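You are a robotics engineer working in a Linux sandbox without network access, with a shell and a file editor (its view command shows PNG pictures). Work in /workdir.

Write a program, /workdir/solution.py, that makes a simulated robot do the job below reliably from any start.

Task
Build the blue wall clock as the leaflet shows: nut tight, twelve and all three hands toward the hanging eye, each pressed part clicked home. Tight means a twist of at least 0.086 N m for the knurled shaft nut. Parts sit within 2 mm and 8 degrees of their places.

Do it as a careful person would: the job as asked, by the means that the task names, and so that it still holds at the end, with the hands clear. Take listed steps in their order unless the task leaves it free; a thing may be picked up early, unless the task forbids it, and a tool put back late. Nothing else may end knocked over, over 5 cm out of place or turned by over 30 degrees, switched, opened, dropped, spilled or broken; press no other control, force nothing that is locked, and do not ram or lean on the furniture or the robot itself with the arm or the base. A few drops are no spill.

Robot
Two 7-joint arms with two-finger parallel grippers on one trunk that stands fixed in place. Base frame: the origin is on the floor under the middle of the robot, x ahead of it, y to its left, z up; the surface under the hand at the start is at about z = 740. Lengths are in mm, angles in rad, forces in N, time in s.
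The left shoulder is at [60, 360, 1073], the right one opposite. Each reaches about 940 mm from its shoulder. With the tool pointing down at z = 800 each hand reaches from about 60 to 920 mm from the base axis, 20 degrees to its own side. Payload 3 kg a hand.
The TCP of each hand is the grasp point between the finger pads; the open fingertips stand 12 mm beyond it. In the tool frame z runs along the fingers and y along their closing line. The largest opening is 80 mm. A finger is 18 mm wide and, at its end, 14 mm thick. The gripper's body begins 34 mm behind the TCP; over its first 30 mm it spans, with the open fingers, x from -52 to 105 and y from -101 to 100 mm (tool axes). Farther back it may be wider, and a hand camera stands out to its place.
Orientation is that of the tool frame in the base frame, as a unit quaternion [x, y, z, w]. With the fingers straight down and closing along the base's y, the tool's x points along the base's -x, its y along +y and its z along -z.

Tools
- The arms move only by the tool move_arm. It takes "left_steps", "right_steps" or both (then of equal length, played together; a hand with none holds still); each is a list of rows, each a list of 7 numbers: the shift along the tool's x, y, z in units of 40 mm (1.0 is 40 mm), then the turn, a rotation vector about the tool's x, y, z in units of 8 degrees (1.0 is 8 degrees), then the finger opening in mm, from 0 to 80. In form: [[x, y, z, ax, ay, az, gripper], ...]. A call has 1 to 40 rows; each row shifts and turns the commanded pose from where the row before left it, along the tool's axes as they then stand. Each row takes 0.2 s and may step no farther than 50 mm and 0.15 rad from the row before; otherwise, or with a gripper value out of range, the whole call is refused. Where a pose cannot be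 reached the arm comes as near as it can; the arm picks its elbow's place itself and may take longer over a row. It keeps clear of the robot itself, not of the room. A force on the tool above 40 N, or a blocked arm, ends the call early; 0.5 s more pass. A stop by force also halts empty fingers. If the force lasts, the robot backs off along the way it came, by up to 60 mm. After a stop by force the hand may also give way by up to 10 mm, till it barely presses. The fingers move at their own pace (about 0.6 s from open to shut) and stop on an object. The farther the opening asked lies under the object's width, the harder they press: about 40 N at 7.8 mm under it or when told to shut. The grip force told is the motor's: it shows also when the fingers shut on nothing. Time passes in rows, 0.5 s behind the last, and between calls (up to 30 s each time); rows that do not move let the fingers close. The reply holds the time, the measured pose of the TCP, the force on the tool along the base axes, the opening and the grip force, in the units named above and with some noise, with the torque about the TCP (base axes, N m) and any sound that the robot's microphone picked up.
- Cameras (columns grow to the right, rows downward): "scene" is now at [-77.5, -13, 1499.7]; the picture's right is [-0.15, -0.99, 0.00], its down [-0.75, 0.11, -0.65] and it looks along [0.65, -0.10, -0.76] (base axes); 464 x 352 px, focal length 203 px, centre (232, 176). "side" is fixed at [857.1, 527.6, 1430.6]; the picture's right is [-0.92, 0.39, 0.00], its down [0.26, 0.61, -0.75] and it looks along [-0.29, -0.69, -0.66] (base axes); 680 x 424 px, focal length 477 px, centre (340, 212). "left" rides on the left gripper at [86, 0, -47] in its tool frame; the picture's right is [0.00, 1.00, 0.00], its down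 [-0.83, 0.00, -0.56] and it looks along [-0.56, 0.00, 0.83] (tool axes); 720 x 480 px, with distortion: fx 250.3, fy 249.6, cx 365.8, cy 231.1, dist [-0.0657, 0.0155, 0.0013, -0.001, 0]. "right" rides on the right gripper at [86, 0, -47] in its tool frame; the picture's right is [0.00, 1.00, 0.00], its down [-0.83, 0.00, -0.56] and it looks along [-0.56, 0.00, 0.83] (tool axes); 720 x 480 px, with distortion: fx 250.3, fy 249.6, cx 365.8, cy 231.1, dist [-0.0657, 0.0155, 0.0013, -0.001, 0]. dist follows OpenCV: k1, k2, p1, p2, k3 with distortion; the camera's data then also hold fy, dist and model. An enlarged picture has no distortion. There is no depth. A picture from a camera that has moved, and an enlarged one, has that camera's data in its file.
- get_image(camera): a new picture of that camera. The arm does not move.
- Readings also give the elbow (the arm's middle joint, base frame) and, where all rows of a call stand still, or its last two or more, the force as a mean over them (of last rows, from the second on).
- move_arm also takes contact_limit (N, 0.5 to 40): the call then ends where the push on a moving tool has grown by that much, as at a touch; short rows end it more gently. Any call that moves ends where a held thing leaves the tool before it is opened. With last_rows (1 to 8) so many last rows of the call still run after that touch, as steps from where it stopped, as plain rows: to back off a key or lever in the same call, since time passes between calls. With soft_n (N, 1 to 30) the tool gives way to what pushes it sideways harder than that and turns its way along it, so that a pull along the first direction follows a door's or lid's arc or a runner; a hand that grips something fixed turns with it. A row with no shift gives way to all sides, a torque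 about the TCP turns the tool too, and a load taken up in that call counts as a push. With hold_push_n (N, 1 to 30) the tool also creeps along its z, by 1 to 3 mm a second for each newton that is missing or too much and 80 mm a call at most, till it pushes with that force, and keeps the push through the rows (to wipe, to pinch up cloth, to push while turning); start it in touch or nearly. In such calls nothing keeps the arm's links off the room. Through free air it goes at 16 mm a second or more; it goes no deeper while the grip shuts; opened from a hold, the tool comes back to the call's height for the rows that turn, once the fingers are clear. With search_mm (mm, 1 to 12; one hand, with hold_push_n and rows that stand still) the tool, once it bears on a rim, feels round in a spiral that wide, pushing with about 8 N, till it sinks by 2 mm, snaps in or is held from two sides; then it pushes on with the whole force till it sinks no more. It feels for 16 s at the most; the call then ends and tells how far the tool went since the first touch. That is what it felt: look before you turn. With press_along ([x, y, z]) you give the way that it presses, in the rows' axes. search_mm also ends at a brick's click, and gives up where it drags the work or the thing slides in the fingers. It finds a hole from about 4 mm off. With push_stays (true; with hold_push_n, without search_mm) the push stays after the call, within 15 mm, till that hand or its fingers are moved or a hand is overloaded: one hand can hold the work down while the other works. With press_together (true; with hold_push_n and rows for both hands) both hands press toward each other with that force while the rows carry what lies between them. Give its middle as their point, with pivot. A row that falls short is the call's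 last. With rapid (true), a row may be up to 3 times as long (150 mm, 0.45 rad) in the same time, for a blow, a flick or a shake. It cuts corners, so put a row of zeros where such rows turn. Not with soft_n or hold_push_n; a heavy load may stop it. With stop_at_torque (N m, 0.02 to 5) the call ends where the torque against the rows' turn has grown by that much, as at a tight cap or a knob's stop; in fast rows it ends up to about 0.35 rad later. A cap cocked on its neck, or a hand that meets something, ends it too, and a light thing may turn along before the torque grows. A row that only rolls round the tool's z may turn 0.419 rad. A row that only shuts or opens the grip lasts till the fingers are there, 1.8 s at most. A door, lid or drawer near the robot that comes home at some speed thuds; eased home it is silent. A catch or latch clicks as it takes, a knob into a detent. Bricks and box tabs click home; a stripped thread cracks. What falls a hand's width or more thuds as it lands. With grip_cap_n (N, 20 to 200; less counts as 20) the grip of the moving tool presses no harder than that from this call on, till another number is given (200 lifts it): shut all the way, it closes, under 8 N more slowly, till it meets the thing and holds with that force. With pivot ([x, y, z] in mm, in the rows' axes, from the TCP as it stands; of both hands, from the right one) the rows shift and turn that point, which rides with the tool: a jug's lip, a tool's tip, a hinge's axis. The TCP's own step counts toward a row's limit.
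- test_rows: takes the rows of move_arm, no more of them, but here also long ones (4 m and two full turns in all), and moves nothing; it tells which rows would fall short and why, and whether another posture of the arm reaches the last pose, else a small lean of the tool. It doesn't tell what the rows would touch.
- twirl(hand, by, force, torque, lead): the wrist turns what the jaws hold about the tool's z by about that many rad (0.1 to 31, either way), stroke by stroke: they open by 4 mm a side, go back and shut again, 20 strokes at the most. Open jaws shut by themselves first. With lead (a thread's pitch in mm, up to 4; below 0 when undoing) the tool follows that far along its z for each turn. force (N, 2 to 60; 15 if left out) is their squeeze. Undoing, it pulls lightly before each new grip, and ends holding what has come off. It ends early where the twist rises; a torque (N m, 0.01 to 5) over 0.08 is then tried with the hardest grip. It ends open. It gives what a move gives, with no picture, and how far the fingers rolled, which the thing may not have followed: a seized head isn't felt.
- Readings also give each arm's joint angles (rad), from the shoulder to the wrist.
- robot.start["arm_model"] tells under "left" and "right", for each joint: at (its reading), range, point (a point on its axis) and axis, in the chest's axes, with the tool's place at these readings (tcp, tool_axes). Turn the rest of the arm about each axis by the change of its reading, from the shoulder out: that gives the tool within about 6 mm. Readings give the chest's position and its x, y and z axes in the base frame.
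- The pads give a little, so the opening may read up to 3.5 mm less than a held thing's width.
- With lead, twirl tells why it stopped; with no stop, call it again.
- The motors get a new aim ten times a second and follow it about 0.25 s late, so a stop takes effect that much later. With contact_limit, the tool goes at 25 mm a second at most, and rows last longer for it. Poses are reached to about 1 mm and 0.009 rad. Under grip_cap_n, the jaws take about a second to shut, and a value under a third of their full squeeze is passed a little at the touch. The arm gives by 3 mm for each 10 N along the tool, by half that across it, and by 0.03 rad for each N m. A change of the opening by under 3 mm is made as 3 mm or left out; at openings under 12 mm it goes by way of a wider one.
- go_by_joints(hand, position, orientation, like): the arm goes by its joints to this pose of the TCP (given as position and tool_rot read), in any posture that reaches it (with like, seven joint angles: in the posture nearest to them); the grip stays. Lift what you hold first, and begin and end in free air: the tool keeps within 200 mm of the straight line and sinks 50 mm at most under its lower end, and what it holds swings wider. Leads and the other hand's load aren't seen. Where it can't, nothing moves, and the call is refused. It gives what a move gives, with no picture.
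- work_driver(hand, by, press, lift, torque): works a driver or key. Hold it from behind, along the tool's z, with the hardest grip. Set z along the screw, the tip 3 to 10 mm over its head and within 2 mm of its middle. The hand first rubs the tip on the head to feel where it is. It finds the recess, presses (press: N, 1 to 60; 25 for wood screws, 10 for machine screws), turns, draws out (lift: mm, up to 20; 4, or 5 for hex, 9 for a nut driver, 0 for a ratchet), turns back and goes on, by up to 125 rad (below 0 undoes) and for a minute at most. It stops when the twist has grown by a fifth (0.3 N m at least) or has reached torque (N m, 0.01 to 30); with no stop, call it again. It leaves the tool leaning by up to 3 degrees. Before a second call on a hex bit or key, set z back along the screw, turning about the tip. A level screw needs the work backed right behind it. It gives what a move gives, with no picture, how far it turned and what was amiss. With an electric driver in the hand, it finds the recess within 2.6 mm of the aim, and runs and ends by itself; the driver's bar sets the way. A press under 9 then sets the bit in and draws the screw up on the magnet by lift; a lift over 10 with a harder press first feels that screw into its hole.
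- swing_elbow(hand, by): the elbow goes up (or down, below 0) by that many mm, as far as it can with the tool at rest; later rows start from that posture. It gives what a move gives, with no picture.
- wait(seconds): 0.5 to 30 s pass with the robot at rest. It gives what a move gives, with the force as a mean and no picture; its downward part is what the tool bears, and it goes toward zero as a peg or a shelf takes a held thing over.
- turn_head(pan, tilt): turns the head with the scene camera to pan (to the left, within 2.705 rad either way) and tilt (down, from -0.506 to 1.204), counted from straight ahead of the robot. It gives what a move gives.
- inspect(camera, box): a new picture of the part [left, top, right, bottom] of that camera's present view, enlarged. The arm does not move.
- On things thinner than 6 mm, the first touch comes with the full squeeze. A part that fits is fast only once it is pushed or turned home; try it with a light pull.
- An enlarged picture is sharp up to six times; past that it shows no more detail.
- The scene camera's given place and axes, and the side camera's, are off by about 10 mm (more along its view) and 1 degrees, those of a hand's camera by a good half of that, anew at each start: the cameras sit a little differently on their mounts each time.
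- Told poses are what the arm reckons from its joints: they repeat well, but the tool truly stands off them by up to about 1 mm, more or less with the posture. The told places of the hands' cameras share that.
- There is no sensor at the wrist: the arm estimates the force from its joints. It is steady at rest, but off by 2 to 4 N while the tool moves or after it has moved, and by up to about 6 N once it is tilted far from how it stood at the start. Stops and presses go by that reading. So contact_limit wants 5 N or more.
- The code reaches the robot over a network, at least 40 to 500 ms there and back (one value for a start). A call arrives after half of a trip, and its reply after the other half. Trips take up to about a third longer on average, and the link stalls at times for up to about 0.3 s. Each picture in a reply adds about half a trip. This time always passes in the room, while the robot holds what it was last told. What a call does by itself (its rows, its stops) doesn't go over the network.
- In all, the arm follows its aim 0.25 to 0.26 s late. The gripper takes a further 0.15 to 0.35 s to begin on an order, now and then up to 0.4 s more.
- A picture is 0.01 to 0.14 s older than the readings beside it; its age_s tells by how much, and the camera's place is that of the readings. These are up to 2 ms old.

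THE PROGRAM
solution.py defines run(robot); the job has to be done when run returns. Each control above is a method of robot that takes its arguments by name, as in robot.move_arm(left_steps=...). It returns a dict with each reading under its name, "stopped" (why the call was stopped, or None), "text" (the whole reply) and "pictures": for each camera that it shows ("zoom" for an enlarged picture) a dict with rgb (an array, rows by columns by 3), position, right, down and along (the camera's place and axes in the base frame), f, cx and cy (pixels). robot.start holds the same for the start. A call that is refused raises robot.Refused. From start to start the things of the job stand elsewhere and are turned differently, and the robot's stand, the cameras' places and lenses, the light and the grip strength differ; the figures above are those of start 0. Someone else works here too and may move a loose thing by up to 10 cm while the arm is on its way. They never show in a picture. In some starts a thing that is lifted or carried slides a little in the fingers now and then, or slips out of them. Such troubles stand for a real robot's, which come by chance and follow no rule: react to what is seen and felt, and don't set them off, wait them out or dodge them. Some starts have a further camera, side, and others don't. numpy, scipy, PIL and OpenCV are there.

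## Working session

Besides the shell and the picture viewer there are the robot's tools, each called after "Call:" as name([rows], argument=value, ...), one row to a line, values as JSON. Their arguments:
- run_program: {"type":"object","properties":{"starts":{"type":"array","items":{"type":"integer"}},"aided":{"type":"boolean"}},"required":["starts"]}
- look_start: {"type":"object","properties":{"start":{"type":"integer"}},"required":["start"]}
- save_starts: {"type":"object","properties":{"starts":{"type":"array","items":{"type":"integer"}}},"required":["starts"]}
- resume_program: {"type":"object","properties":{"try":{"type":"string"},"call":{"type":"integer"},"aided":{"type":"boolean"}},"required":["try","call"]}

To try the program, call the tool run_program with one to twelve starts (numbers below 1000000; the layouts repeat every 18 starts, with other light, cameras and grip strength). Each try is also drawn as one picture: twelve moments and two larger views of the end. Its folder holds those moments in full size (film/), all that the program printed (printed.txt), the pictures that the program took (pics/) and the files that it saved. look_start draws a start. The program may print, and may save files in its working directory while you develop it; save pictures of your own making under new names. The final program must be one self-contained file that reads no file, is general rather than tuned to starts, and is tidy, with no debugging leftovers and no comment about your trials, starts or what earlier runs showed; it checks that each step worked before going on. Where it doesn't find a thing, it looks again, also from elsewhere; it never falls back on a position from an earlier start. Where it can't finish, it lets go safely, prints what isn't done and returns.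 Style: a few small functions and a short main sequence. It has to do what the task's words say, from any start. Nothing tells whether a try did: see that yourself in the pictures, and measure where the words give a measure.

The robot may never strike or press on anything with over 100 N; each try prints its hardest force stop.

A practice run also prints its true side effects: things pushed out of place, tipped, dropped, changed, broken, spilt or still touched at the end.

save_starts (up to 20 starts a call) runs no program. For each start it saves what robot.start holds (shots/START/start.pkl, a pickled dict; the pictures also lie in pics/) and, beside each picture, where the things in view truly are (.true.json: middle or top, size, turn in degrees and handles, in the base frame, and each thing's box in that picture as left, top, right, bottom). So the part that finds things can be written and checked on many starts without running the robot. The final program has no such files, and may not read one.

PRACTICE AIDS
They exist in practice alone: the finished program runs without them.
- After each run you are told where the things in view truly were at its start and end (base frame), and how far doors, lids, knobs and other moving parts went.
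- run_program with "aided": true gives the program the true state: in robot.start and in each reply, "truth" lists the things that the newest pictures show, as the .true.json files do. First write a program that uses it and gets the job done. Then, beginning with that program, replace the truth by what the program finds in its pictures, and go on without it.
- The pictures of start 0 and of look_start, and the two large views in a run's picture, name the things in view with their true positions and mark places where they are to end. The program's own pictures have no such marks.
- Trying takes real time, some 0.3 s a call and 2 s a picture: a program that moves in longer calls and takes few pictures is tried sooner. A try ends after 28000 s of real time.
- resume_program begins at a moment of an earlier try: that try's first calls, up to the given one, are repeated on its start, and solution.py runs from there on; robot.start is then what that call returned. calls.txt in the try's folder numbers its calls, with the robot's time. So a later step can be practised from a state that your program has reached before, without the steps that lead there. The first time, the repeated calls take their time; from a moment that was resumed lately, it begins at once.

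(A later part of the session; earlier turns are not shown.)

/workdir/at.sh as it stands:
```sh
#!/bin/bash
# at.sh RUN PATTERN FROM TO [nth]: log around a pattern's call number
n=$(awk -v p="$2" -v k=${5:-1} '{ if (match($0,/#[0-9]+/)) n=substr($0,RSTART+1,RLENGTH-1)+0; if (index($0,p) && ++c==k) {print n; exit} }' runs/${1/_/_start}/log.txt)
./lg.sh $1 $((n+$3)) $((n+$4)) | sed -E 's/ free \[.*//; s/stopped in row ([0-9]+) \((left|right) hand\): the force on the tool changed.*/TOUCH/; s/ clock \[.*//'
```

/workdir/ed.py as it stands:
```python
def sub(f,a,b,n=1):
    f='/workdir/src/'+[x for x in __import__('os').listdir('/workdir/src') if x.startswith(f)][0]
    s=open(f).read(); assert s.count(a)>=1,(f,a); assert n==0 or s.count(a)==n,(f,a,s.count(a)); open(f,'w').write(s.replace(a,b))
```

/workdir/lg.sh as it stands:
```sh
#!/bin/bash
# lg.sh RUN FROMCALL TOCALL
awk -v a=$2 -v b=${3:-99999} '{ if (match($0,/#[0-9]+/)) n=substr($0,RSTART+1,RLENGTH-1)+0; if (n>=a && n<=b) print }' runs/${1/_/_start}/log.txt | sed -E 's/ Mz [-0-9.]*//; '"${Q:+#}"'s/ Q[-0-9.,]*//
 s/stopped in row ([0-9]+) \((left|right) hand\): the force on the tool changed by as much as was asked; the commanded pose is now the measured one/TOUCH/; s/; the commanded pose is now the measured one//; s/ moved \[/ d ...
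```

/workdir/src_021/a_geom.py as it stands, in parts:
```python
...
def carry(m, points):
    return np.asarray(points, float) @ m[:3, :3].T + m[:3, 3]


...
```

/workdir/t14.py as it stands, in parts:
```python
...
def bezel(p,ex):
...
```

Call:
run_program(starts=[3,4,5,7,8,9,126,127,128,139,141,143], aided=true)

```text
start 3: the program crashed; ended at 129 s after 141 calls; force stops 0; side effects: none; picture: runs/022_start3/film.png
truly, at the start (base frame, mm): wooden clock case middle [571.0, 8.0, 751.0], turned -94.0 degrees; rubber shaft washer middle [407.0, 195.0, 760.0], turned -90.0 degrees; blue dial pan middle [556.0, 197.0, 760.0], turned -81.0 degrees; brass shaft washer middle [407.0, 140.0, 760.0], turned -90.0 degrees; quartz clock movement middle [407.0, -16.0, 759.0], turned 170.0 degrees; clock battery middle [321.0, 297.0, 747.0], turned 7.0 degrees; knurled shaft nut middle [407.0, 85.0, 762.0], turned -90.0 degrees; hour stud middle [393.0, -142.0, 761.0], turned -78.0 degrees; hour stud middle [350.0, -151.0, 761.0], turned -78.0 degrees; hour stud middle [402.0, -185.0, 761.0], turned -78.0 degrees; hour stud middle [359.0, -194.0, 761.0], turned -78.0 degrees; short clock hand middle [384.0, -243.0, 760.0], turned -78.0 degrees; long clock hand middle [404.0, -295.0, 760.0], turned -78.0 degrees; sweep hand middle [412.0, -350.0, 761.0], turned -78.0 degrees; glazed clock bezel middle [568.0, -237.0, 747.0], turned -92.0 degrees; hands board middle [394.0, -256.0, 750.0], turned -78.0 degrees
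truly, at the end (base frame, mm): wooden clock case middle [571.0, 8.0, 751.0], turned -94.0 degrees; rubber shaft washer middle [407.0, 195.0, 760.0], turned -90.0 degrees; blue dial pan middle [556.0, 197.0, 760.0], turned -81.0 degrees; brass shaft washer middle [407.0, 140.0, 760.0], turned -90.0 degrees; quartz clock movement middle [563.0, 8.0, 764.0], turned -94.0 degrees; clock battery middle [311.0, 273.0, 747.0], turned 8.0 degrees; knurled shaft nut middle [407.0, 85.0, 762.0], turned -90.0 degrees; hour stud middle [393.0, -142.0, 761.0], turned -78.0 degrees; hour stud middle [402.0, -185.0, 761.0], turned -78.0 degrees; hour stud middle [359.0, -194.0, 761.0], turned -78.0 degrees; short clock hand middle [384.0, -243.0, 760.0], turned -78.0 degrees; long clock hand middle [404.0, -295.0, 760.0], turned -78.0 degrees; sweep hand middle [412.0, -350.0, 761.0], turned -78.0 degrees; glazed clock bezel middle [568.0, -237.0, 747.0], turned -92.0 degrees; washer board middle [407.0, 185.0, 750.0], turned -90.0 degrees; dial rest middle [556.0, 197.0, 746.0], turned -81.0 degrees
battery: it has left the fingers
Traceback (most recent call last):
  File "solution.py", line 1488, in run
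    try: main(Spy(robot))
         ~~~~^^^^^^^^^^^^
  File "solution.py", line 1575, in main
    _run(robot)
    ~~~~^^^^^^^
  File "solution.py", line 1372, in run
    build_in(bench, part)
    ~~~~~~~~^^^^^^^^^^^^^
  File "solution.py", line 1570, in injected
    inner(bench, part)
    ~~~~~^^^^^^^^^^^^^
  File "solution.py", line 1451, in g
    out = f(bench, *a, **k)
  File "solution.py", line 1345, in build_in
    recover(bench, part, troubles)
    ~~~~~~~^^^^^^^^^^^^^^^^^^^^^^^
  File "solution.py", line 1451, in g
    out = f(bench, *a, **k)
  File "solution.py", line 1323, in recover
    bench.find_again(part)
    ~~~~~~~~~~~~~~~~^^^^^^
  File "solution.py", line 1010, in find_again
    taken += list(carry(self.parts[-1].pose, self.parts[-1].outline)[:, :2]) * (part.size < 20)
             ~~~~~~~~~~~~~~~~~~~~~~~~~~~~~~~~~~~~~~~~~~~~~~~~~~~~~~~~~~~~~~~~^~~~~~~~~~~~~~~~~~
TypeError: can't multiply sequence by non-int of type 'numpy.bool'

start 4: the program crashed; ended at 535 s after 426 calls; force stops 2, the hardest at 66 N; side effects: none; picture: runs/022_start4/film.png
truly, at the start (base frame, mm): wooden clock case middle [646.0, -2.0, 751.0], turned -87.0 degrees; rubber shaft washer middle [465.0, 188.0, 760.0], turned -92.0 degrees; blue dial pan middle [612.0, 159.0, 760.0], turned -101.0 degrees; brass shaft washer middle [463.0, 133.0, 760.0], turned -92.0 degrees; quartz clock movement middle [640.0, -161.0, 759.0], turned -174.0 degrees; clock battery middle [403.0, 152.0, 747.0], turned -97.0 degrees; knurled shaft nut middle [462.0, 78.0, 762.0], turned -92.0 degrees; hour stud middle [473.0, -64.0, 761.0], turned -89.0 degrees; hour stud middle [429.0, -65.0, 761.0], turned -89.0 degrees; hour stud middle [474.0, -108.0, 761.0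], turned -89.0 degrees; hour stud middle [430.0, -109.0, 761.0], turned -89.0 degrees; short clock hand middle [446.0, -161.0, 760.0], turned -89.0 degrees; long clock hand middle [456.0, -216.0, 760.0], turned -89.0 degrees; sweep hand middle [453.0, -271.0, 761.0], turned -89.0 degrees; glazed clock bezel middle [716.0, -326.0, 747.0], turned 23.0 degrees; dial rest middle [612.0, 159.0, 746.0], turned -101.0 degrees
truly, at the end (base frame, mm): wooden clock case middle [644.0, 0.0, 751.0], turned -88.0 degrees; rubber shaft washer middle [630.0, -1.0, 763.0], turned -119.0 degrees; blue dial pan middle [631.0, 0.0, 772.0], turned -88.0 degrees; brass shaft washer middle [631.0, -1.0, 766.0], turned -108.0 degrees; quartz clock movement middle [636.0, 0.0, 764.0], turned -88.0 degrees; clock battery middle [612.0, -1.0, 755.0], turned -87.0 degrees; knurled shaft nut middle [631.0, -1.0, 769.0], turned -149.0 degrees; hour stud middle [473.0, -64.0, 761.0], turned -89.0 degrees; hour stud middle [429.0, -65.0, 761.0], turned -89.0 degrees; hour stud middle [603.0, -140.0, 745.0], turned 125.0 degrees; hour stud middle [430.0, -109.0, 761.0], turned -89.0 degrees; short clock hand middle [446.0, -161.0, 760.0], turned -89.0 degrees; long clock hand middle [456.0, -216.0, 760.0], turned -89.0 degrees; sweep hand middle [453.0, -271.0, 761.0], turned -89.0 degrees; glazed clock bezel middle [716.0, -326.0, 747.0], turned 23.0 degrees; hands board middle [453.0, -176.0, 750.0], turned -89.0 degrees
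nut: it is not down yet
Traceback (most recent call last):
  File "solution.py", line 1488, in run
    try: main(Spy(robot))
         ~~~~^^^^^^^^^^^^
  File "solution.py", line 1575, in main
    _run(robot)
    ~~~~^^^^^^^
  File "solution.py", line 1372, in run
    build_in(bench, part)
    ~~~~~~~~^^^^^^^^^^^^^
  File "solution.py", line 1568, in injected
    try: upset(bench, part, how)
         ~~~~~^^^^^^^^^^^^^^^^^^
  File "solution.py", line 1533, in upset
    recover(bench, part, [Missing()])
    ~~~~~~~^^^^^^^^^^^^^^^^^^^^^^^^^^
  File "solution.py", line 1451, in g
    out = f(bench, *a, **k)
  File "solution.py", line 1323, in recover
    bench.find_again(part)
    ~~~~~~~~~~~~~~~~^^^^^^
  File "solution.py", line 1010, in find_again
    taken += list(carry(self.parts[-1].pose, self.parts[-1].outline)[:, :2]) * (part.size < 20)
             ~~~~~~~~~~~~~~~~~~~~~~~~~~~~~~~~~~~~~~~~~~~~~~~~~~~~~~~~~~~~~~~~^~~~~~~~~~~~~~~~~~
TypeError: can't multiply sequence by non-int of type 'numpy.bool'

start 5: the program crashed; ended at 138 s after 108 calls; force stops 0; side effects: none; picture: runs/022_start5/film.png
truly, at the start (base frame, mm): wooden clock case middle [729.0, 135.0, 751.0], turned -90.0 degrees; rubber shaft washer middle [548.0, 343.0, 760.0], turned -87.0 degrees; blue dial pan middle [725.0, 360.0, 760.0], turned -76.0 degrees; brass shaft washer middle [551.0, 288.0, 760.0], turned -87.0 degrees; quartz clock movement middle [585.0, 115.0, 759.0], turned -34.0 degrees; clock battery middle [588.0, 513.0, 747.0], turned 81.0 degrees; knurled shaft nut middle [553.0, 233.0, 762.0], turned -87.0 degrees; hour stud middle [540.0, 11.0, 761.0], turned -89.0 degrees; hour stud middle [496.0, 9.0, 761.0], turned -89.0 degrees; hour stud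 middle [542.0, -33.0, 761.0], turned -89.0 degrees; hour stud middle [498.0, -35.0, 761.0], turned -89.0 degrees; short clock hand middle [514.0, -87.0, 760.0], turned -89.0 degrees; long clock hand middle [524.0, -142.0, 760.0], turned -89.0 degrees; sweep hand middle [522.0, -197.0, 761.0], turned -89.0 degrees; glazed clock bezel middle [774.0, -80.0, 747.0], turned -174.0 degrees; washer board middle [549.0, 333.0, 750.0], turned -87.0 degrees
truly, at the end (base frame, mm): wooden clock case middle [729.0, 135.0, 751.0], turned -90.0 degrees; rubber shaft washer middle [548.0, 343.0, 760.0], turned -87.0 degrees; blue dial pan middle [725.0, 360.0, 760.0], turned -76.0 degrees; brass shaft washer middle [522.0, 91.0, 741.0], turned -162.0 degrees; quartz clock movement middle [544.0, 141.0, 759.0], turned -29.0 degrees; clock battery middle [588.0, 513.0, 747.0], turned 81.0 degrees; knurled shaft nut middle [553.0, 233.0, 762.0], turned -87.0 degrees; hour stud middle [540.0, 11.0, 761.0], turned -89.0 degrees; hour stud middle [496.0, 9.0, 761.0], turned -89.0 degrees; hour stud middle [542.0, -33.0, 761.0], turned -89.0 degrees; hour stud middle [498.0, -35.0, 761.0], turned -89.0 degrees; short clock hand middle [514.0, -87.0, 760.0], turned -89.0 degrees; long clock hand middle [524.0, -142.0, 760.0], turned -89.0 degrees; sweep hand middle [522.0, -197.0, 761.0], turned -89.0 degrees; glazed clock bezel middle [774.0, -80.0, 747.0], turned -174.0 degrees; hands board middle [521.0, -102.0, 750.0], turned -89.0 degrees
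Traceback (most recent call last):
  File "solution.py", line 1488, in run
    try: main(Spy(robot))
         ~~~~^^^^^^^^^^^^
  File "solution.py", line 1561, in main
    return pinches(bench, bench.parts[5])
  File "solution.py", line 1548, in pinches
    say('PINCH', (shut, push), 'width', w0, w1, arm.width, 'force', f0, arm.robot.last[arm.side + '_gripper_force']); truth(arm, part, arm.tool[:3, 3])
                                                                        ~~~~~~~~~~~~~~^^^^^^^^^^^^^^^^^^^^^^^^^^^^^
KeyError: 'left_gripper_force'

start 7: the program crashed; ended at 378 s after 371 calls; force stops 0; side effects: none; picture: runs/022_start7/film.png
truly, at the start (base frame, mm): wooden clock case middle [596.0, 42.0, 751.0], turned -104.0 degrees; rubber shaft washer middle [407.0, 245.0, 760.0], turned -90.0 degrees; blue dial pan middle [585.0, 228.0, 760.0], turned -77.0 degrees; brass shaft washer middle [407.0, 190.0, 760.0], turned -90.0 degrees; quartz clock movement middle [404.0, 46.0, 759.0], turned -144.0 degrees; clock battery middle [323.0, 342.0, 747.0], turned 23.0 degrees; knurled shaft nut middle [407.0, 135.0, 762.0], turned -90.0 degrees; hour stud middle [412.0, -42.0, 761.0], turned -86.0 degrees; hour stud middle [369.0, -45.0, 761.0], turned -86.0 degrees; hour stud middle [416.0, -85.0, 761.0], turned -86.0 degrees; hour stud middle [372.0, -88.0, 761.0], turned -86.0 degrees; short clock hand middle [390.0, -140.0, 760.0], turned -86.0 degrees; long clock hand middle [403.0, -195.0, 760.0], turned -86.0 degrees; sweep hand middle [403.0, -250.0, 761.0], turned -86.0 degrees; glazed clock bezel middle [631.0, -214.0, 747.0], turned -174.0 degrees; dial rest middle [585.0, 228.0, 746.0], turned -77.0 degrees
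truly, at the end (base frame, mm): wooden clock case middle [596.0, 44.0, 751.0], turned -103.0 degrees; rubber shaft washer middle [583.0, 47.0, 763.0], turned -103.0 degrees; blue dial pan middle [582.0, 47.0, 772.0], turned -103.0 degrees; brass shaft washer middle [582.0, 48.0, 766.0], turned -88.0 degrees; quartz clock movement middle [587.0, 46.0, 764.0], turned -103.0 degrees; clock battery middle [564.0, 51.0, 754.0], turned -103.0 degrees; knurled shaft nut middle [482.0, 100.0, 743.0], turned -141.0 degrees; hour stud middle [412.0, -42.0, 761.0], turned -86.0 degrees; hour stud middle [368.0, -45.0, 761.0], turned -86.0 degrees; hour stud middle [415.0, -86.0, 761.0], turned -86.0 degrees; hour stud middle [623.0, 29.0, 770.0], turned -55.0 degrees; short clock hand middle [390.0, -141.0, 760.0], turned -86.0 degrees; long clock hand middle [402.0, -195.0, 760.0], turned -86.0 degrees; sweep hand middle [403.0, -250.0, 761.0], turned -86.0 degrees; glazed clock bezel middle [631.0, -214.0, 747.0], turned -174.0 degrees; leaflet middle [817.0, 111.0, 873.0], turned -92.0 degrees
battery: the left arm did not get through
nut: injected
nut: the fingers did not close on it
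nut: the fingers did not close on it
nut: the fingers did not close on it
nut: the fingers did not close on it
nut: the fingers did not close on it
nut: the fingers did not close on it
nut: the fingers did not close on it
GAVE UP nut the nut is not fast in its place
stud at 12: injected
stud at 12: it is not seen in its seat
Traceback (most recent call last):
  File "solution.py", line 1488, in run
    try: main(Spy(robot))
         ~~~~^^^^^^^^^^^^
  File "solution.py", line 1575, in main
    _run(robot)
    ~~~~^^^^^^^
  File "solution.py", line 1372, in run
    build_in(bench, part)
    ~~~~~~~~^^^^^^^^^^^^^
  File "solution.py", line 1570, in injected
    inner(bench, part)
    ~~~~~^^^^^^^^^^^^^
  File "solution.py", line 1451, in g
    out = f(bench, *a, **k)
  File "solution.py", line 1345, in build_in
    recover(bench, part, troubles)
    ~~~~~~~^^^^^^^^^^^^^^^^^^^^^^^
  File "solution.py", line 1451, in g
    out = f(bench, *a, **k)
  File "solution.py", line 1323, in recover
    bench.find_again(part)
    ~~~~~~~~~~~~~~~~^^^^^^
  File "solution.py", line 1010, in find_again
    taken += list(carry(self.parts[-1].pose, self.parts[-1].outline)[:, :2]) * (part.size < 20)
             ~~~~~~~~~~~~~~~~~~~~~~~~~~~~~~~~~~~~~~~~~~~~~~~~~~~~~~~~~~~~~~~~^~~~~~~~~~~~~~~~~~
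TypeError: can't multiply sequence by non-int of type 'numpy.bool'

start 8: the program crashed; ended at 608 s after 455 calls; force stops 0; side effects: none; picture: runs/022_start8/film.png
truly, at the start (base frame, mm): wooden clock case middle [672.0, 117.0, 751.0], turned 148.0 degrees; rubber shaft washer middle [446.0, 400.0, 760.0], turned -100.0 degrees; blue dial pan middle [654.0, 353.0, 760.0], turned -120.0 degrees; brass shaft washer middle [436.0, 346.0, 760.0], turned -100.0 degrees; quartz clock movement middle [432.0, 200.0, 759.0], turned -76.0 degrees; clock battery middle [385.0, 504.0, 747.0], turned -161.0 degrees; knurled shaft nut middle [426.0, 292.0, 762.0], turned -100.0 degrees; hour stud middle [489.0, 110.0, 761.0], turned -95.0 degrees; hour stud middle [446.0, 114.0, 761.0], turned -95.0 degrees; hour stud middle [485.0, 66.0, 761.0], turned -95.0 degrees; hour stud middle [442.0, 70.0, 761.0], turned -95.0 degrees; short clock hand middle [451.0, 16.0, 760.0], turned -95.0 degrees; long clock hand middle [455.0, -40.0, 760.0], turned -95.0 degrees; sweep hand middle [447.0, -94.0, 761.0], turned -95.0 degrees; glazed clock bezel middle [739.0, -111.0, 747.0], turned 156.0 degrees; washer board middle [444.0, 391.0, 750.0], turned -100.0 degrees
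truly, at the end (base frame, mm): wooden clock case middle [671.0, 119.0, 751.0], turned 146.0 degrees; rubber shaft washer middle [679.0, 131.0, 763.0], turned -117.0 degrees; blue dial pan middle [678.0, 131.0, 772.0], turned 146.0 degrees; brass shaft washer middle [679.0, 131.0, 766.0], turned -119.0 degrees; quartz clock movement middle [676.0, 126.0, 764.0], turned 146.0 degrees; clock battery middle [689.0, 146.0, 754.0], turned 146.0 degrees; knurled shaft nut middle [678.0, 131.0, 769.0], turned -134.0 degrees; hour stud middle [489.0, 110.0, 761.0], turned -95.0 degrees; hour stud middle [650.0, 89.0, 766.0], turned -2.0 degrees; hour stud middle [542.0, 215.0, 745.0], turned -58.0 degrees; hour stud middle [441.0, 70.0, 761.0], turned -95.0 degrees; short clock hand middle [451.0, 16.0, 760.0], turned -95.0 degrees; long clock hand middle [455.0, -40.0, 760.0], turned -95.0 degrees; sweep hand middle [447.0, -94.0, 761.0], turned -95.0 degrees; glazed clock bezel middle [739.0, -111.0, 747.0], turned 156.0 degrees; leaflet middle [911.0, 222.0, 873.0], turned -86.0 degrees
stud at 3: injected
stud at 3: it is not seen in its seat
Traceback (most recent call last):
  File "solution.py", line 1488, in run
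    try: main(Spy(robot))
         ~~~~^^^^^^^^^^^^
  File "solution.py", line 1575, in main
    _run(robot)
    ~~~~^^^^^^^
  File "solution.py", line 1372, in run
    build_in(bench, part)
    ~~~~~~~~^^^^^^^^^^^^^
  File "solution.py", line 1570, in injected
    inner(bench, part)
    ~~~~~^^^^^^^^^^^^^
  File "solution.py", line 1451, in g
    out = f(bench, *a, **k)
  File "solution.py", line 1345, in build_in
    recover(bench, part, troubles)
    ~~~~~~~^^^^^^^^^^^^^^^^^^^^^^^
  File "solution.py", line 1451, in g
    out = f(bench, *a, **k)
  File "solution.py", line 1323, in recover
    bench.find_again(part)
    ~~~~~~~~~~~~~~~~^^^^^^
  File "solution.py", line 1010, in find_again
    taken += list(carry(self.parts[-1].pose, self.parts[-1].outline)[:, :2]) * (part.size < 20)
             ~~~~~~~~~~~~~~~~~~~~~~~~~~~~~~~~~~~~~~~~~~~~~~~~~~~~~~~~~~~~~~~~^~~~~~~~~~~~~~~~~~
TypeError: can't multiply sequence by non-int of type 'numpy.bool'

start 9: the program crashed; ended at 257 s after 245 calls; force stops 0; side effects: none; picture: runs/022_start9/film.png
truly, at the start (base frame, mm): wooden clock case middle [701.0, 29.0, 751.0], turned -82.0 degrees; rubber shaft washer middle [501.0, 265.0, 760.0], turned -80.0 degrees; blue dial pan middle [707.0, 220.0, 760.0], turned -92.0 degrees; brass shaft washer middle [510.0, 211.0, 760.0], turned -80.0 degrees; quartz clock movement middle [697.0, 349.0, 759.0], turned -69.0 degrees; clock battery middle [426.0, 389.0, 747.0], turned -97.0 degrees; knurled shaft nut middle [520.0, 157.0, 762.0], turned -80.0 degrees; hour stud middle [560.0, 47.0, 761.0], turned -91.0 degrees; hour stud middle [516.0, 47.0, 761.0], turned -91.0 degrees; hour stud middle [559.0, 3.0, 761.0], turned -91.0 degrees; hour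 stud middle [515.0, 3.0, 761.0], turned -91.0 degrees; short clock hand middle [529.0, -50.0, 760.0], turned -91.0 degrees; long clock hand middle [537.0, -105.0, 760.0], turned -91.0 degrees; sweep hand middle [532.0, -160.0, 761.0], turned -91.0 degrees; glazed clock bezel middle [690.0, -172.0, 747.0], turned 75.0 degrees; washer board middle [503.0, 255.0, 750.0], turned -80.0 degrees
truly, at the end (base frame, mm): wooden clock case middle [705.0, 31.0, 751.0], turned -82.0 degrees; rubber shaft washer middle [631.0, 103.0, 741.0], turned 168.0 degrees; blue dial pan middle [707.0, 220.0, 760.0], turned -92.0 degrees; brass shaft washer middle [510.0, 211.0, 760.0], turned -80.0 degrees; quartz clock movement middle [697.0, 29.0, 764.0], turned -82.0 degrees; clock battery middle [673.0, 26.0, 755.0], turned -82.0 degrees; knurled shaft nut middle [520.0, 157.0, 762.0], turned -80.0 degrees; hour stud middle [560.0, 47.0, 761.0], turned -91.0 degrees; hour stud middle [516.0, 47.0, 761.0], turned -91.0 degrees; hour stud middle [559.0, 3.0, 761.0], turned -91.0 degrees; hour stud middle [515.0, 3.0, 761.0], turned -91.0 degrees; short clock hand middle [529.0, -50.0, 760.0], turned -91.0 degrees; long clock hand middle [537.0, -105.0, 760.0], turned -91.0 degrees; sweep hand middle [532.0, -160.0, 761.0], turned -91.0 degrees; glazed clock bezel middle [690.0, -172.0, 747.0], turned 75.0 degrees; leaflet middle [918.0, 135.0, 873.0], turned -89.0 degrees
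rubber washer: injected
rubber washer: it is not seen in its seat
Traceback (most recent call last):
  File "solution.py", line 1488, in run
    try: main(Spy(robot))
         ~~~~^^^^^^^^^^^^
  File "solution.py", line 1575, in main
    _run(robot)
    ~~~~^^^^^^^
  File "solution.py", line 1372, in run
    build_in(bench, part)
    ~~~~~~~~^^^^^^^^^^^^^
  File "solution.py", line 1570, in injected
    inner(bench, part)
    ~~~~~^^^^^^^^^^^^^
  File "solution.py", line 1451, in g
    out = f(bench, *a, **k)
  File "solution.py", line 1345, in build_in
    recover(bench, part, troubles)
    ~~~~~~~^^^^^^^^^^^^^^^^^^^^^^^
  File "solution.py", line 1451, in g
    out = f(bench, *a, **k)
  File "solution.py", line 1323, in recover
    bench.find_again(part)
    ~~~~~~~~~~~~~~~~^^^^^^
  File "solution.py", line 1010, in find_again
    taken += list(carry(self.parts[-1].pose, self.parts[-1].outline)[:, :2]) * (part.size < 20)
             ~~~~~~~~~~~~~~~~~~~~~~~~~~~~~~~~~~~~~~~~~~~~~~~~~~~~~~~~~~~~~~~~^~~~~~~~~~~~~~~~~~
TypeError: can't multiply sequence by non-int of type 'numpy.bool'

start 126: the program ran to its end; ended at 851 s after 664 calls; force stops 6, the hardest at 53 N; side effects: none; picture: runs/022_start126/film.png
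truly, at the start (base frame, mm): wooden clock case middle [750.0, -16.0, 751.0], turned -106.0 degrees; rubber shaft washer middle [560.0, 171.0, 760.0], turned -90.0 degrees; blue dial pan middle [715.0, 158.0, 760.0], turned -83.0 degrees; brass shaft washer middle [561.0, 116.0, 760.0], turned -90.0 degrees; quartz clock movement middle [579.0, -30.0, 759.0], turned 17.0 degrees; clock battery middle [458.0, 83.0, 747.0], turned -90.0 degrees; knurled shaft nut middle [561.0, 61.0, 762.0], turned -90.0 degrees; hour stud middle [554.0, -120.0, 761.0], turned -79.0 degrees; hour stud middle [510.0, -129.0, 761.0], turned -79.0 degrees; hour stud middle [562.0, -164.0, 761.0], turned -79.0 degrees; hour stud middle [519.0, -172.0, 761.0], turned -79.0 degrees; short clock hand middle [544.0, -221.0, 760.0], turned -79.0 degrees; long clock hand middle [563.0, -274.0, 760.0], turned -79.0 degrees; sweep hand middle [571.0, -328.0, 761.0], turned -79.0 degrees; glazed clock bezel middle [724.0, -310.0, 747.0], turned -89.0 degrees; washer board middle [560.0, 161.0, 750.0], turned -90.0 degrees
truly, at the end (base frame, mm): wooden clock case middle [711.0, -24.0, 751.0], turned -111.0 degrees; rubber shaft washer middle [698.0, -19.0, 763.0], turned -104.0 degrees; blue dial pan middle [698.0, -19.0, 772.0], turned -112.0 degrees; brass shaft washer middle [698.0, -19.0, 766.0], turned -110.0 degrees; quartz clock movement middle [703.0, -21.0, 764.0], turned -111.0 degrees; clock battery middle [680.0, -12.0, 754.0], turned -111.0 degrees; knurled shaft nut middle [698.0, -19.0, 771.0], turned -84.0 degrees; hour stud middle [650.0, 0.0, 766.0], turned -130.0 degrees; hour stud middle [679.0, -66.0, 766.0], turned -41.0 degrees; hour stud middle [716.0, 29.0,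 766.0], turned -145.0 degrees; hour stud middle [745.0, -37.0, 766.0], turned -116.0 degrees; short clock hand middle [711.0, -24.0, 775.0], turned -111.0 degrees; long clock hand middle [720.0, -27.0, 778.0], turned -111.0 degrees; sweep hand middle [716.0, -26.0, 782.0], turned -111.0 degrees; glazed clock bezel middle [698.0, -19.0, 782.0], turned -111.0 degrees; damaged dark wheel middle [620.0, -520.0, 787.0], turned -90.0 degrees
nut: it is not down yet
nut: it is not down yet
The clock is built.

start 127: the program crashed; ended at 829 s after 657 calls; force stops 0; side effects: none; picture: runs/022_start127/film.png
truly, at the start (base frame, mm): wooden clock case middle [644.0, 10.0, 751.0], turned -83.0 degrees; rubber shaft washer middle [464.0, 222.0, 760.0], turned -88.0 degrees; blue dial pan middle [636.0, 198.0, 760.0], turned -78.0 degrees; brass shaft washer middle [466.0, 167.0, 760.0], turned -88.0 degrees; quartz clock movement middle [478.0, 29.0, 759.0], turned -87.0 degrees; clock battery middle [416.0, 348.0, 754.0], turned 90.0 degrees; knurled shaft nut middle [468.0, 112.0, 762.0], turned -88.0 degrees; hour stud middle [498.0, -48.0, 761.0], turned -95.0 degrees; hour stud middle [454.0, -44.0, 761.0], turned -95.0 degrees; hour stud middle [494.0, -92.0, 761.0], turned -95.0 degrees; hour stud middle [450.0, -88.0, 761.0], turned -95.0 degrees; short clock hand middle [460.0, -142.0, 760.0], turned -95.0 degrees; long clock hand middle [464.0, -198.0, 760.0], turned -95.0 degrees; sweep hand middle [456.0, -252.0, 761.0], turned -95.0 degrees; glazed clock bezel middle [649.0, -227.0, 747.0], turned 120.0 degrees; washer board middle [464.0, 212.0, 750.0], turned -88.0 degrees
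truly, at the end (base frame, mm): wooden clock case middle [646.0, 17.0, 751.0], turned -85.0 degrees; rubber shaft washer middle [633.0, 16.0, 763.0], turned -108.0 degrees; blue dial pan middle [633.0, 16.0, 772.0], turned -85.0 degrees; brass shaft washer middle [633.0, 16.0, 766.0], turned -86.0 degrees; quartz clock movement middle [638.0, 16.0, 764.0], turned -85.0 degrees; clock battery middle [614.0, 14.0, 754.0], turned -85.0 degrees; knurled shaft nut middle [633.0, 16.0, 769.0], turned -112.0 degrees; hour stud middle [629.0, 67.0, 766.0], turned -136.0 degrees; hour stud middle [684.0, 20.0, 766.0], turned -45.0 degrees; hour stud middle [637.0, -35.0, 766.0], turned -137.0 degrees; hour stud middle [582.0, 12.0, 766.0], turned -45.0 degrees; short clock hand middle [648.0, 16.0, 775.0], turned -86.0 degrees; long clock hand middle [656.0, 17.0, 778.0], turned -86.0 degrees; sweep hand middle [653.0, 17.0, 782.0], turned -85.0 degrees; glazed clock bezel middle [627.0, 26.0, 790.0], turned -90.0 degrees; leaflet middle [877.0, -46.0, 873.0], turned -93.0 degrees
bezel: it has not clicked
bezel: it is not seen in its seat
Traceback (most recent call last):
  File "solution.py", line 1488, in run
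    try: main(Spy(robot))
         ~~~~^^^^^^^^^^^^
  File "solution.py", line 1575, in main
    _run(robot)
    ~~~~^^^^^^^
  File "solution.py", line 1372, in run
    build_in(bench, part)
    ~~~~~~~~^^^^^^^^^^^^^
  File "solution.py", line 1570, in injected
    inner(bench, part)
    ~~~~~^^^^^^^^^^^^^
  File "solution.py", line 1451, in g
    out = f(bench, *a, **k)
  File "solution.py", line 1345, in build_in
    recover(bench, part, troubles)
    ~~~~~~~^^^^^^^^^^^^^^^^^^^^^^^
  File "solution.py", line 1451, in g
    out = f(bench, *a, **k)
  File "solution.py", line 1323, in recover
    bench.find_again(part)
    ~~~~~~~~~~~~~~~~^^^^^^
  File "solution.py", line 1010, in find_again
    taken += list(carry(self.parts[-1].pose, self.parts[-1].outline)[:, :2]) * (part.size < 20)
             ~~~~~~~~~~~~~~~~~~~~~~~~~~~~~~~~~~~~~~~~~~~~~~~~~~~~~~~~~~~~~~~~^~~~~~~~~~~~~~~~~~
TypeError: can't multiply sequence by non-int of type 'numpy.bool'

start 128: the program ran to its end; ended at 832 s after 702 calls; force stops 1, the hardest at 44 N; side effects: none; picture: runs/022_start128/film.png
truly, at the start (base frame, mm): wooden clock case middle [674.0, 212.0, 751.0], turned 85.0 degrees; rubber shaft washer middle [480.0, 388.0, 760.0], turned -97.0 degrees; blue dial pan middle [717.0, 404.0, 760.0], turned -78.0 degrees; brass shaft washer middle [473.0, 333.0, 760.0], turned -97.0 degrees; quartz clock movement middle [482.0, 185.0, 759.0], turned 7.0 degrees; clock battery middle [567.0, 469.0, 747.0], turned 160.0 degrees; knurled shaft nut middle [466.0, 279.0, 762.0], turned -97.0 degrees; hour stud middle [507.0, 83.0, 761.0], turned -86.0 degrees; hour stud middle [463.0, 79.0, 761.0], turned -86.0 degrees; hour stud middle [511.0, 39.0, 761.0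], turned -86.0 degrees; hour stud middle [467.0, 35.0, 761.0], turned -86.0 degrees; short clock hand middle [486.0, -16.0, 760.0], turned -86.0 degrees; long clock hand middle [499.0, -71.0, 760.0], turned -86.0 degrees; sweep hand middle [500.0, -126.0, 761.0], turned -86.0 degrees; glazed clock bezel middle [678.0, -28.0, 747.0], turned 81.0 degrees; washer board middle [478.0, 378.0, 750.0], turned -97.0 degrees
truly, at the end (base frame, mm): wooden clock case middle [682.0, 222.0, 751.0], turned 93.0 degrees; rubber shaft washer middle [696.0, 223.0, 763.0], turned -109.0 degrees; blue dial pan middle [696.0, 223.0, 772.0], turned 93.0 degrees; brass shaft washer middle [696.0, 223.0, 766.0], turned -110.0 degrees; quartz clock movement middle [691.0, 222.0, 764.0], turned 93.0 degrees; clock battery middle [715.0, 224.0, 754.0], turned 93.0 degrees; knurled shaft nut middle [696.0, 223.0, 769.0], turned -142.0 degrees; hour stud middle [645.0, 220.0, 766.0], turned -52.0 degrees; hour stud middle [699.0, 172.0, 766.0], turned -130.0 degrees; hour stud middle [693.0, 274.0, 766.0], turned -141.0 degrees; hour stud middle [747.0, 226.0, 766.0], turned -24.0 degrees; short clock hand middle [681.0, 222.0, 775.0], turned 93.0 degrees; long clock hand middle [672.0, 222.0, 778.0], turned 91.0 degrees; sweep hand middle [676.0, 221.0, 782.0], turned 93.0 degrees; glazed clock bezel middle [696.0, 223.0, 782.0], turned 93.0 degrees; train bridge middle [635.0, -510.0, 818.0], turned -90.0 degrees
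stud at 12: it has not clicked
stud at 9: the clock is not where it was
The clock is built.

start 139: the program ran to its end; ended at 900 s after 698 calls; force stops 0; side effects: none; picture: runs/022_start139/film.png
truly, at the start (base frame, mm): wooden clock case middle [749.0, 116.0, 751.0], turned -98.0 degrees; rubber shaft washer middle [556.0, 346.0, 760.0], turned -93.0 degrees; blue dial pan middle [750.0, 366.0, 760.0], turned -101.0 degrees; brass shaft washer middle [553.0, 291.0, 760.0], turned -93.0 degrees; quartz clock movement middle [584.0, 133.0, 759.0], turned -107.0 degrees; clock battery middle [601.0, 507.0, 747.0], turned -140.0 degrees; knurled shaft nut middle [551.0, 236.0, 762.0], turned -93.0 degrees; hour stud middle [596.0, 44.0, 761.0], turned -102.0 degrees; hour stud middle [553.0, 53.0, 761.0], turned -102.0 degrees; hour stud middle [587.0, 1.0, 761.0], turned -102.0 degrees; hour stud middle [544.0, 10.0, 761.0], turned -102.0 degrees; short clock hand middle [547.0, -45.0, 760.0], turned -102.0 degrees; long clock hand middle [544.0, -100.0, 760.0], turned -102.0 degrees; sweep hand middle [529.0, -153.0, 761.0], turned -102.0 degrees; glazed clock bezel middle [738.0, -78.0, 747.0], turned 75.0 degrees; hands board middle [551.0, -61.0, 750.0], turned -102.0 degrees
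truly, at the end (base frame, mm): wooden clock case middle [743.0, 118.0, 751.0], turned -93.0 degrees; rubber shaft washer middle [730.0, 119.0, 763.0], turned -108.0 degrees; blue dial pan middle [730.0, 119.0, 772.0], turned -93.0 degrees; brass shaft washer middle [730.0, 119.0, 766.0], turned -97.0 degrees; quartz clock movement middle [734.0, 119.0, 764.0], turned -93.0 degrees; clock battery middle [710.0, 120.0, 755.0], turned -93.0 degrees; knurled shaft nut middle [729.0, 119.0, 769.0], turned -126.0 degrees; hour stud middle [732.0, 170.0, 766.0], turned -164.0 degrees; hour stud middle [781.0, 117.0, 766.0], turned -75.0 degrees; hour stud middle [727.0, 68.0, 766.0], turned -166.0 degrees; hour stud middle [679.0, 122.0, 766.0], turned -79.0 degrees; short clock hand middle [744.0, 118.0, 775.0], turned -93.0 degrees; long clock hand middle [753.0, 116.0, 778.0], turned -97.0 degrees; sweep hand middle [749.0, 118.0, 782.0], turned -93.0 degrees; glazed clock bezel middle [730.0, 119.0, 782.0], turned 89.0 degrees; knurled pillar nut middle [685.0, -473.0, 827.0], turned -90.0 degrees
stud at 3: it has not clicked
The clock is built.

start 141: the program ran to its end; ended at 1110 s after 756 calls; force stops 2, the hardest at 43 N; side effects: none; picture: runs/022_start141/film.png
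truly, at the start (base frame, mm): wooden clock case middle [639.0, -44.0, 751.0], turned -88.0 degrees; rubber shaft washer middle [458.0, 231.0, 760.0], turned -91.0 degrees; blue dial pan middle [605.0, 179.0, 760.0], turned -83.0 degrees; brass shaft washer middle [457.0, 176.0, 760.0], turned -91.0 degrees; quartz clock movement middle [430.0, -7.0, 759.0], turned -138.0 degrees; clock battery middle [559.0, 321.0, 747.0], turned 39.0 degrees; knurled shaft nut middle [456.0, 121.0, 762.0], turned -91.0 degrees; hour stud middle [476.0, -158.0, 761.0], turned -82.0 degrees; short clock hand middle [454.0, -215.0, 760.0], turned -82.0 degrees; long clock hand middle [470.0, -268.0, 760.0], turned -82.0 degrees; sweep hand middle [475.0, -323.0, 761.0], turned -82.0 degrees; glazed clock bezel middle [730.0, -268.0, 747.0], turned 84.0 degrees; dial rest middle [605.0, 179.0, 746.0], turned -83.0 degrees; hands board middle [463.0, -229.0, 750.0], turned -82.0 degrees; damaged dark wheel middle [520.0, -470.0, 787.0], turned -90.0 degrees; washer board middle [457.0, 221.0, 750.0], turned -91.0 degrees
truly, at the end (base frame, mm): wooden clock case middle [636.0, -44.0, 751.0], turned -88.0 degrees; rubber shaft washer middle [622.0, -44.0, 763.0], turned -119.0 degrees; blue dial pan middle [623.0, -44.0, 772.0], turned -88.0 degrees; brass shaft washer middle [623.0, -44.0, 766.0], turned -92.0 degrees; quartz clock movement middle [628.0, -44.0, 764.0], turned -88.0 degrees; clock battery middle [604.0, -45.0, 754.0], turned -88.0 degrees; knurled shaft nut middle [623.0, -44.0, 769.0], turned -138.0 degrees; hour stud middle [621.0, 7.0, 766.0], turned -125.0 degrees; hour stud middle [625.0, -95.0, 766.0], turned -110.0 degrees; hour stud middle [572.0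, -46.0, 766.0], turned -35.0 degrees; hour stud middle [674.0, -42.0, 766.0], turned -23.0 degrees; short clock hand middle [637.0, -44.0, 775.0], turned -88.0 degrees; long clock hand middle [646.0, -43.0, 778.0], turned -88.0 degrees; sweep hand middle [642.0, -42.0, 782.0], turned -85.0 degrees; glazed clock bezel middle [622.0, -35.0, 790.0], turned 88.0 degrees; knurled pillar nut middle [585.0, -573.0, 827.0], turned -90.0 degrees
stud at 9: it has not clicked
bezel: it is not seen in its seat
bezel: it is not seen in its seat
bezel: it is not seen in its seat
bezel: it is not seen in its seat
bezel: it is not seen in its seat
bezel: it is not seen in its seat
bezel: it is not seen in its seat
bezel: it is not seen in its seat
Stopped: the bezel is not fast in its place. Not done: bezel

start 143: the program ran to its end; ended at 927 s after 727 calls; force stops 0; side effects: none; picture: runs/022_start143/film.png
truly, at the start (base frame, mm): wooden clock case middle [741.0, 109.0, 751.0], turned -89.0 degrees; rubber shaft washer middle [543.0, 352.0, 760.0], turned -98.0 degrees; blue dial pan middle [725.0, 304.0, 760.0], turned -99.0 degrees; brass shaft washer middle [535.0, 298.0, 760.0], turned -98.0 degrees; quartz clock movement middle [562.0, 145.0, 759.0], turned 38.0 degrees; clock battery middle [482.0, 390.0, 753.0], turned -10.0 degrees; knurled shaft nut middle [528.0, 243.0, 762.0], turned -98.0 degrees; hour stud middle [597.0, 52.0, 761.0], turned -87.0 degrees; hour stud middle [553.0, 50.0, 761.0], turned -87.0 degrees; hour stud middle [599.0, 8.0, 761.0], turned -87.0 degrees; hour stud middle [555.0, 6.0, 761.0], turned -87.0 degrees; short clock hand middle [573.0, -46.0, 760.0], turned -87.0 degrees; long clock hand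 middle [585.0, -101.0, 760.0], turned -87.0 degrees; sweep hand middle [584.0, -156.0, 761.0], turned -87.0 degrees; glazed clock bezel middle [758.0, -148.0, 747.0], turned -169.0 degrees; washer board middle [541.0, 342.0, 750.0], turned -98.0 degrees
truly, at the end (base frame, mm): wooden clock case middle [747.0, 41.0, 751.0], turned -87.0 degrees; rubber shaft washer middle [734.0, 40.0, 763.0], turned -109.0 degrees; blue dial pan middle [734.0, 40.0, 772.0], turned -87.0 degrees; brass shaft washer middle [734.0, 40.0, 766.0], turned -98.0 degrees; quartz clock movement middle [738.0, 40.0, 764.0], turned -87.0 degrees; clock battery middle [715.0, 39.0, 754.0], turned -86.0 degrees; knurled shaft nut middle [733.0, 40.0, 769.0], turned -129.0 degrees; hour stud middle [731.0, 91.0, 766.0], turned -143.0 degrees; hour stud middle [737.0, -11.0, 766.0], turned -142.0 degrees; hour stud middle [683.0, 37.0, 766.0], turned -56.0 degrees; hour stud middle [785.0, 43.0, 766.0], turned -54.0 degrees; short clock hand middle [748.0, 40.0, 775.0], turned -89.0 degrees; long clock hand middle [757.0, 41.0, 778.0], turned -87.0 degrees; sweep hand middle [753.0, 41.0, 782.0], turned -87.0 degrees; glazed clock bezel middle [734.0, 40.0, 782.0], turned -87.0 degrees; knurled pillar nut middle [685.0, -473.0, 827.0], turned -90.0 degrees
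battery: the fingers do not get down beside it
stud at 3: it has not clicked
The clock is built.
```

```bash
cd /workdir; python3 - <<'E'
from ed import sub
sub('e_', "        taken += list(carry(self.parts[-1].pose, self.parts[-1].outline)[:, :2]) * (part.size < 20)\n", "        if part.size < 20:\n            taken += list(carry(self.bezel.pose, self.bezel.outline)[:, :2])\n")
sub('e_', "        self.case, self.movement, _, _, self.dial = self.parts[:5]\n", "        self.case, self.movement, _, _, self.dial, *_, self.bezel = self.parts\n")
E
W=175 ./at.sh 022_127 "build_in bezel" 0 42 | grep -v likely
```

```text
see#597 height_in_seat sweep hand [636.66 17.25 781.45 | -85.2] q0.92 d[0.3 0.7 -2.52 | 0.2]
   check z -1.32
   sounds sweep hand ['snap']
==== #597 build_in bezel
==== #597 grab bezel
  #598 r [668.1 -259.4 869.0 | -59.8] w19.6/20 g0 F -2.1 -0.6 -0.4
see#599 sight_up bezel [648.86 -227.35 739.68 | -59.6] q0.93 d[-0.25 -0.15 0.79 | 0.2]
  #600 r [689.1 -294.9 778.3 | -59.6] w19.6/20 g0 F -1.4 -0.8 -0.9
see#601 sight_up bezel [647.67 -226.32 741.2 | -59.3] q0.64 d[-1.48 -0.5 1.53 | 0.3]
  #602 r [688.3 -294.9 773.7 | -59.7] w19.6/20 g0 F -1.0 -0.3 -0.6
  #603 r [688.2 -294.7 772.4 | -59.6] w19.6/20 g0 F -0.8 -0.4 -1.3
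  #604 r [688.6 -294.4 760.4 | -59.7] w19.6/20 g0 F -2.7 -0.4 -2.1 contact=8
  #605 r [688.6 -294.4 760.5 | -59.7] w7.3/0 g38 F -3.2 -0.2 -1.7 grip_ca=200.0
  #606 r [688.7 -294.4 760.5 | -59.6] w7.3/0 g38 F -3.2 -0.2 -1.9
   grabbed [648.36 -226.82 744.97 | -59.5] cost 59 right
hand#607 bezel [-84.43 -3.08 -18.15 | 2.1 -2.9 1.9] q0.61 was [-78.77 -0.58 -15.18 | 0.1]
  #608 r [687.8 -294.2 769.1 | -59.6 -0.5 -0.1] w7.3/0 g38 F -1.9 0.3 -2.1
==== #608 insert bezel
  #609 r [634.3 59.4 882.2 | 92.8] w7.3/0 g38 F -1.3 -0.8 -2.3
see#610 see_clock dial [636.3 17.3 766.4 | -85.4] q0.77 d[0.22 0.34 0.33 | -0.0]
hand#611 bezel [-85.66 -2.1 -18.83 | 2.6 -4.4 1.5] q0.58 was [-84.43 -3.08 -18.15 | 2.1 -2.9 1.9]
  #612 r [630.8 104.7 813.2 | 91.8 3.9 -1.6] w7.3/0 g38 F -0.5 -0.8 -3.6
hand#613 bezel [-85.15 -2.25 -19.63 | 2.9 -5.0 1.9] q0.69 was [-85.66 -2.1 -18.83 | 2.6 -4.4 1.5]
  #614 r [630.9 102.9 802.7 | 91.7 5.1 -2.2] w7.3/0 g38 F -0.2 -1.7 -1.4
  #615 r [630.3 104.3 802.1 | 91.8 5.1 -2.2] w7.3/0 g38 F -0.3 -1.0 -2.2
   off after settle [-0.61 -0.28 14.55 | -179.8]
  #616 r [630.7 104.4 792.4 | 91.8 5.5 -2.4] w7.3/0 g38 F -0.8 0.6 0.1 contact=6 | TOUCH
   off after lower [-0.59 0.29 5.49 | -179.7 0.6 -0.2]
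  #617 r [631.1 105.9 790.4 | 89.3 5.1 -2.5] w7.3/0 g38 F -1.0 0.4 4.5 hold_pu=8 search_=3 | the right tool went since the first touch: [0.5, 1.7, -1.8]
   off after stay [-2.26 -2.94 2.92 | 177.8]
  #618 r [631.1 105.9 790.4 | 89.3 5.2 -2.5] w7.3/0 g38 F -1.3 0.2 4.9
  #619 r [630.7 106.3 790.5 | 89.8 5.1 -2.5] w7.3/0 g38 F -1.2 0.7 3.5
  #620 r [630.6 106.4 790.5 | 89.8 5.1 -2.5] w13.3/13 g0 F -0.6 -0.2 -0.7
  #621 r [631.0 104.6 822.3 | 89.8 5.1 -2.5] w13.3/13 g0 F -1.6 -0.7 0.3
==== #621 fasten bezel
==== #621 height_in_seat bezel
see#622 see_clock dial [632.76 15.92 765.77 | -85.4] q0.74 d[1.1 -3.64 -0.62 | -0.0]
see#623 height_in_seat bezel [632.46 16.66 778.1 | -89.1] q0.49 d[-0.77 -0.24 0.62 | -3.6]
   check z 3.12
==== #623 push_home bezel
  #624 r [676.2 19.8 879.9 | 4.5] w59.3/60 g0 F -0.4 -2.0 0.0
see#625 see_clock dial [633.03 16.11 766.06 | -85.4] q0.71 d[-0.17 0.28 0.28 | 0.0]
  #626 r [632.9 15.6 825.2 | 4.5] w59.3/60 g0 F -1.0 -1.5 -0.4
  #627 r [633.2 15.6 816.0 | 4.5] w59.7/60 g1 F -1.2 -1.7 0.7
  #628 r [633.2 16.9 814.4 | 4.5 -0.1 -0.5] w59.7/60 g1 F -1.1 -1.8 0.5
  #629 r [633.5 16.4 813.5 | 4.5 0.0 -0.5] w59.7/60 g0 F -0.9 -1.2 0.6
  #630 r [633.5 16.1 812.3 | 4.5 0.0 -0.5] w59.5/60 g1 F -0.9 -0.4 0.5 contact=6 | TOUCH
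   tips after lower [0.14 0.47 25.05 | 89.9 0.0 -0.5]
  #631 r [633.3 16.0 812.2 | 4.5] w59.5/60 g0 F -0.1 -0.5 2.6
  #632 r [633.3 16.1 812.1 | 4.5] w59.5/60 g0 F -1.8 -1.3 8.0
  #633 r [633.3 16.1 812.1 | 4.6] w59.5/60 g0 F -3.1 -0.5 11.6
  #634 r [633.3 16.1 812.1 | 4.5] w59.5/60 g0 F -1.9 -0.4 14.5
  #635 r [633.2 16.1 812.0 | 4.5 -0.6 -0.4] w59.5/60 g0 F -0.6 -0.3 17.8
  #636 r [633.2 16.1 812.0 | 4.5 -0.6 -0.5] w59.5/60 g0 F -2.9 -1.6 23.2
  #637 r [633.2 16.2 811.9 | 4.5 -0.6 -0.5] w59.5/60 g0 F -1.7 -1.5 26.3
  #638 r [633.2 16.1 811.9 | 4.5 -0.6 -0.5] w59.5/60 g0 F -2.6 -0.5 29.6
  #639 r [633.2 16.2 811.9 | 4.5 -0.7 -0.5] w59.5/60 g0 F -1.4 -0.4 32.6
   tips after press [0.02 0.32 24.65 | 89.9 -0.7 -0.5]
```

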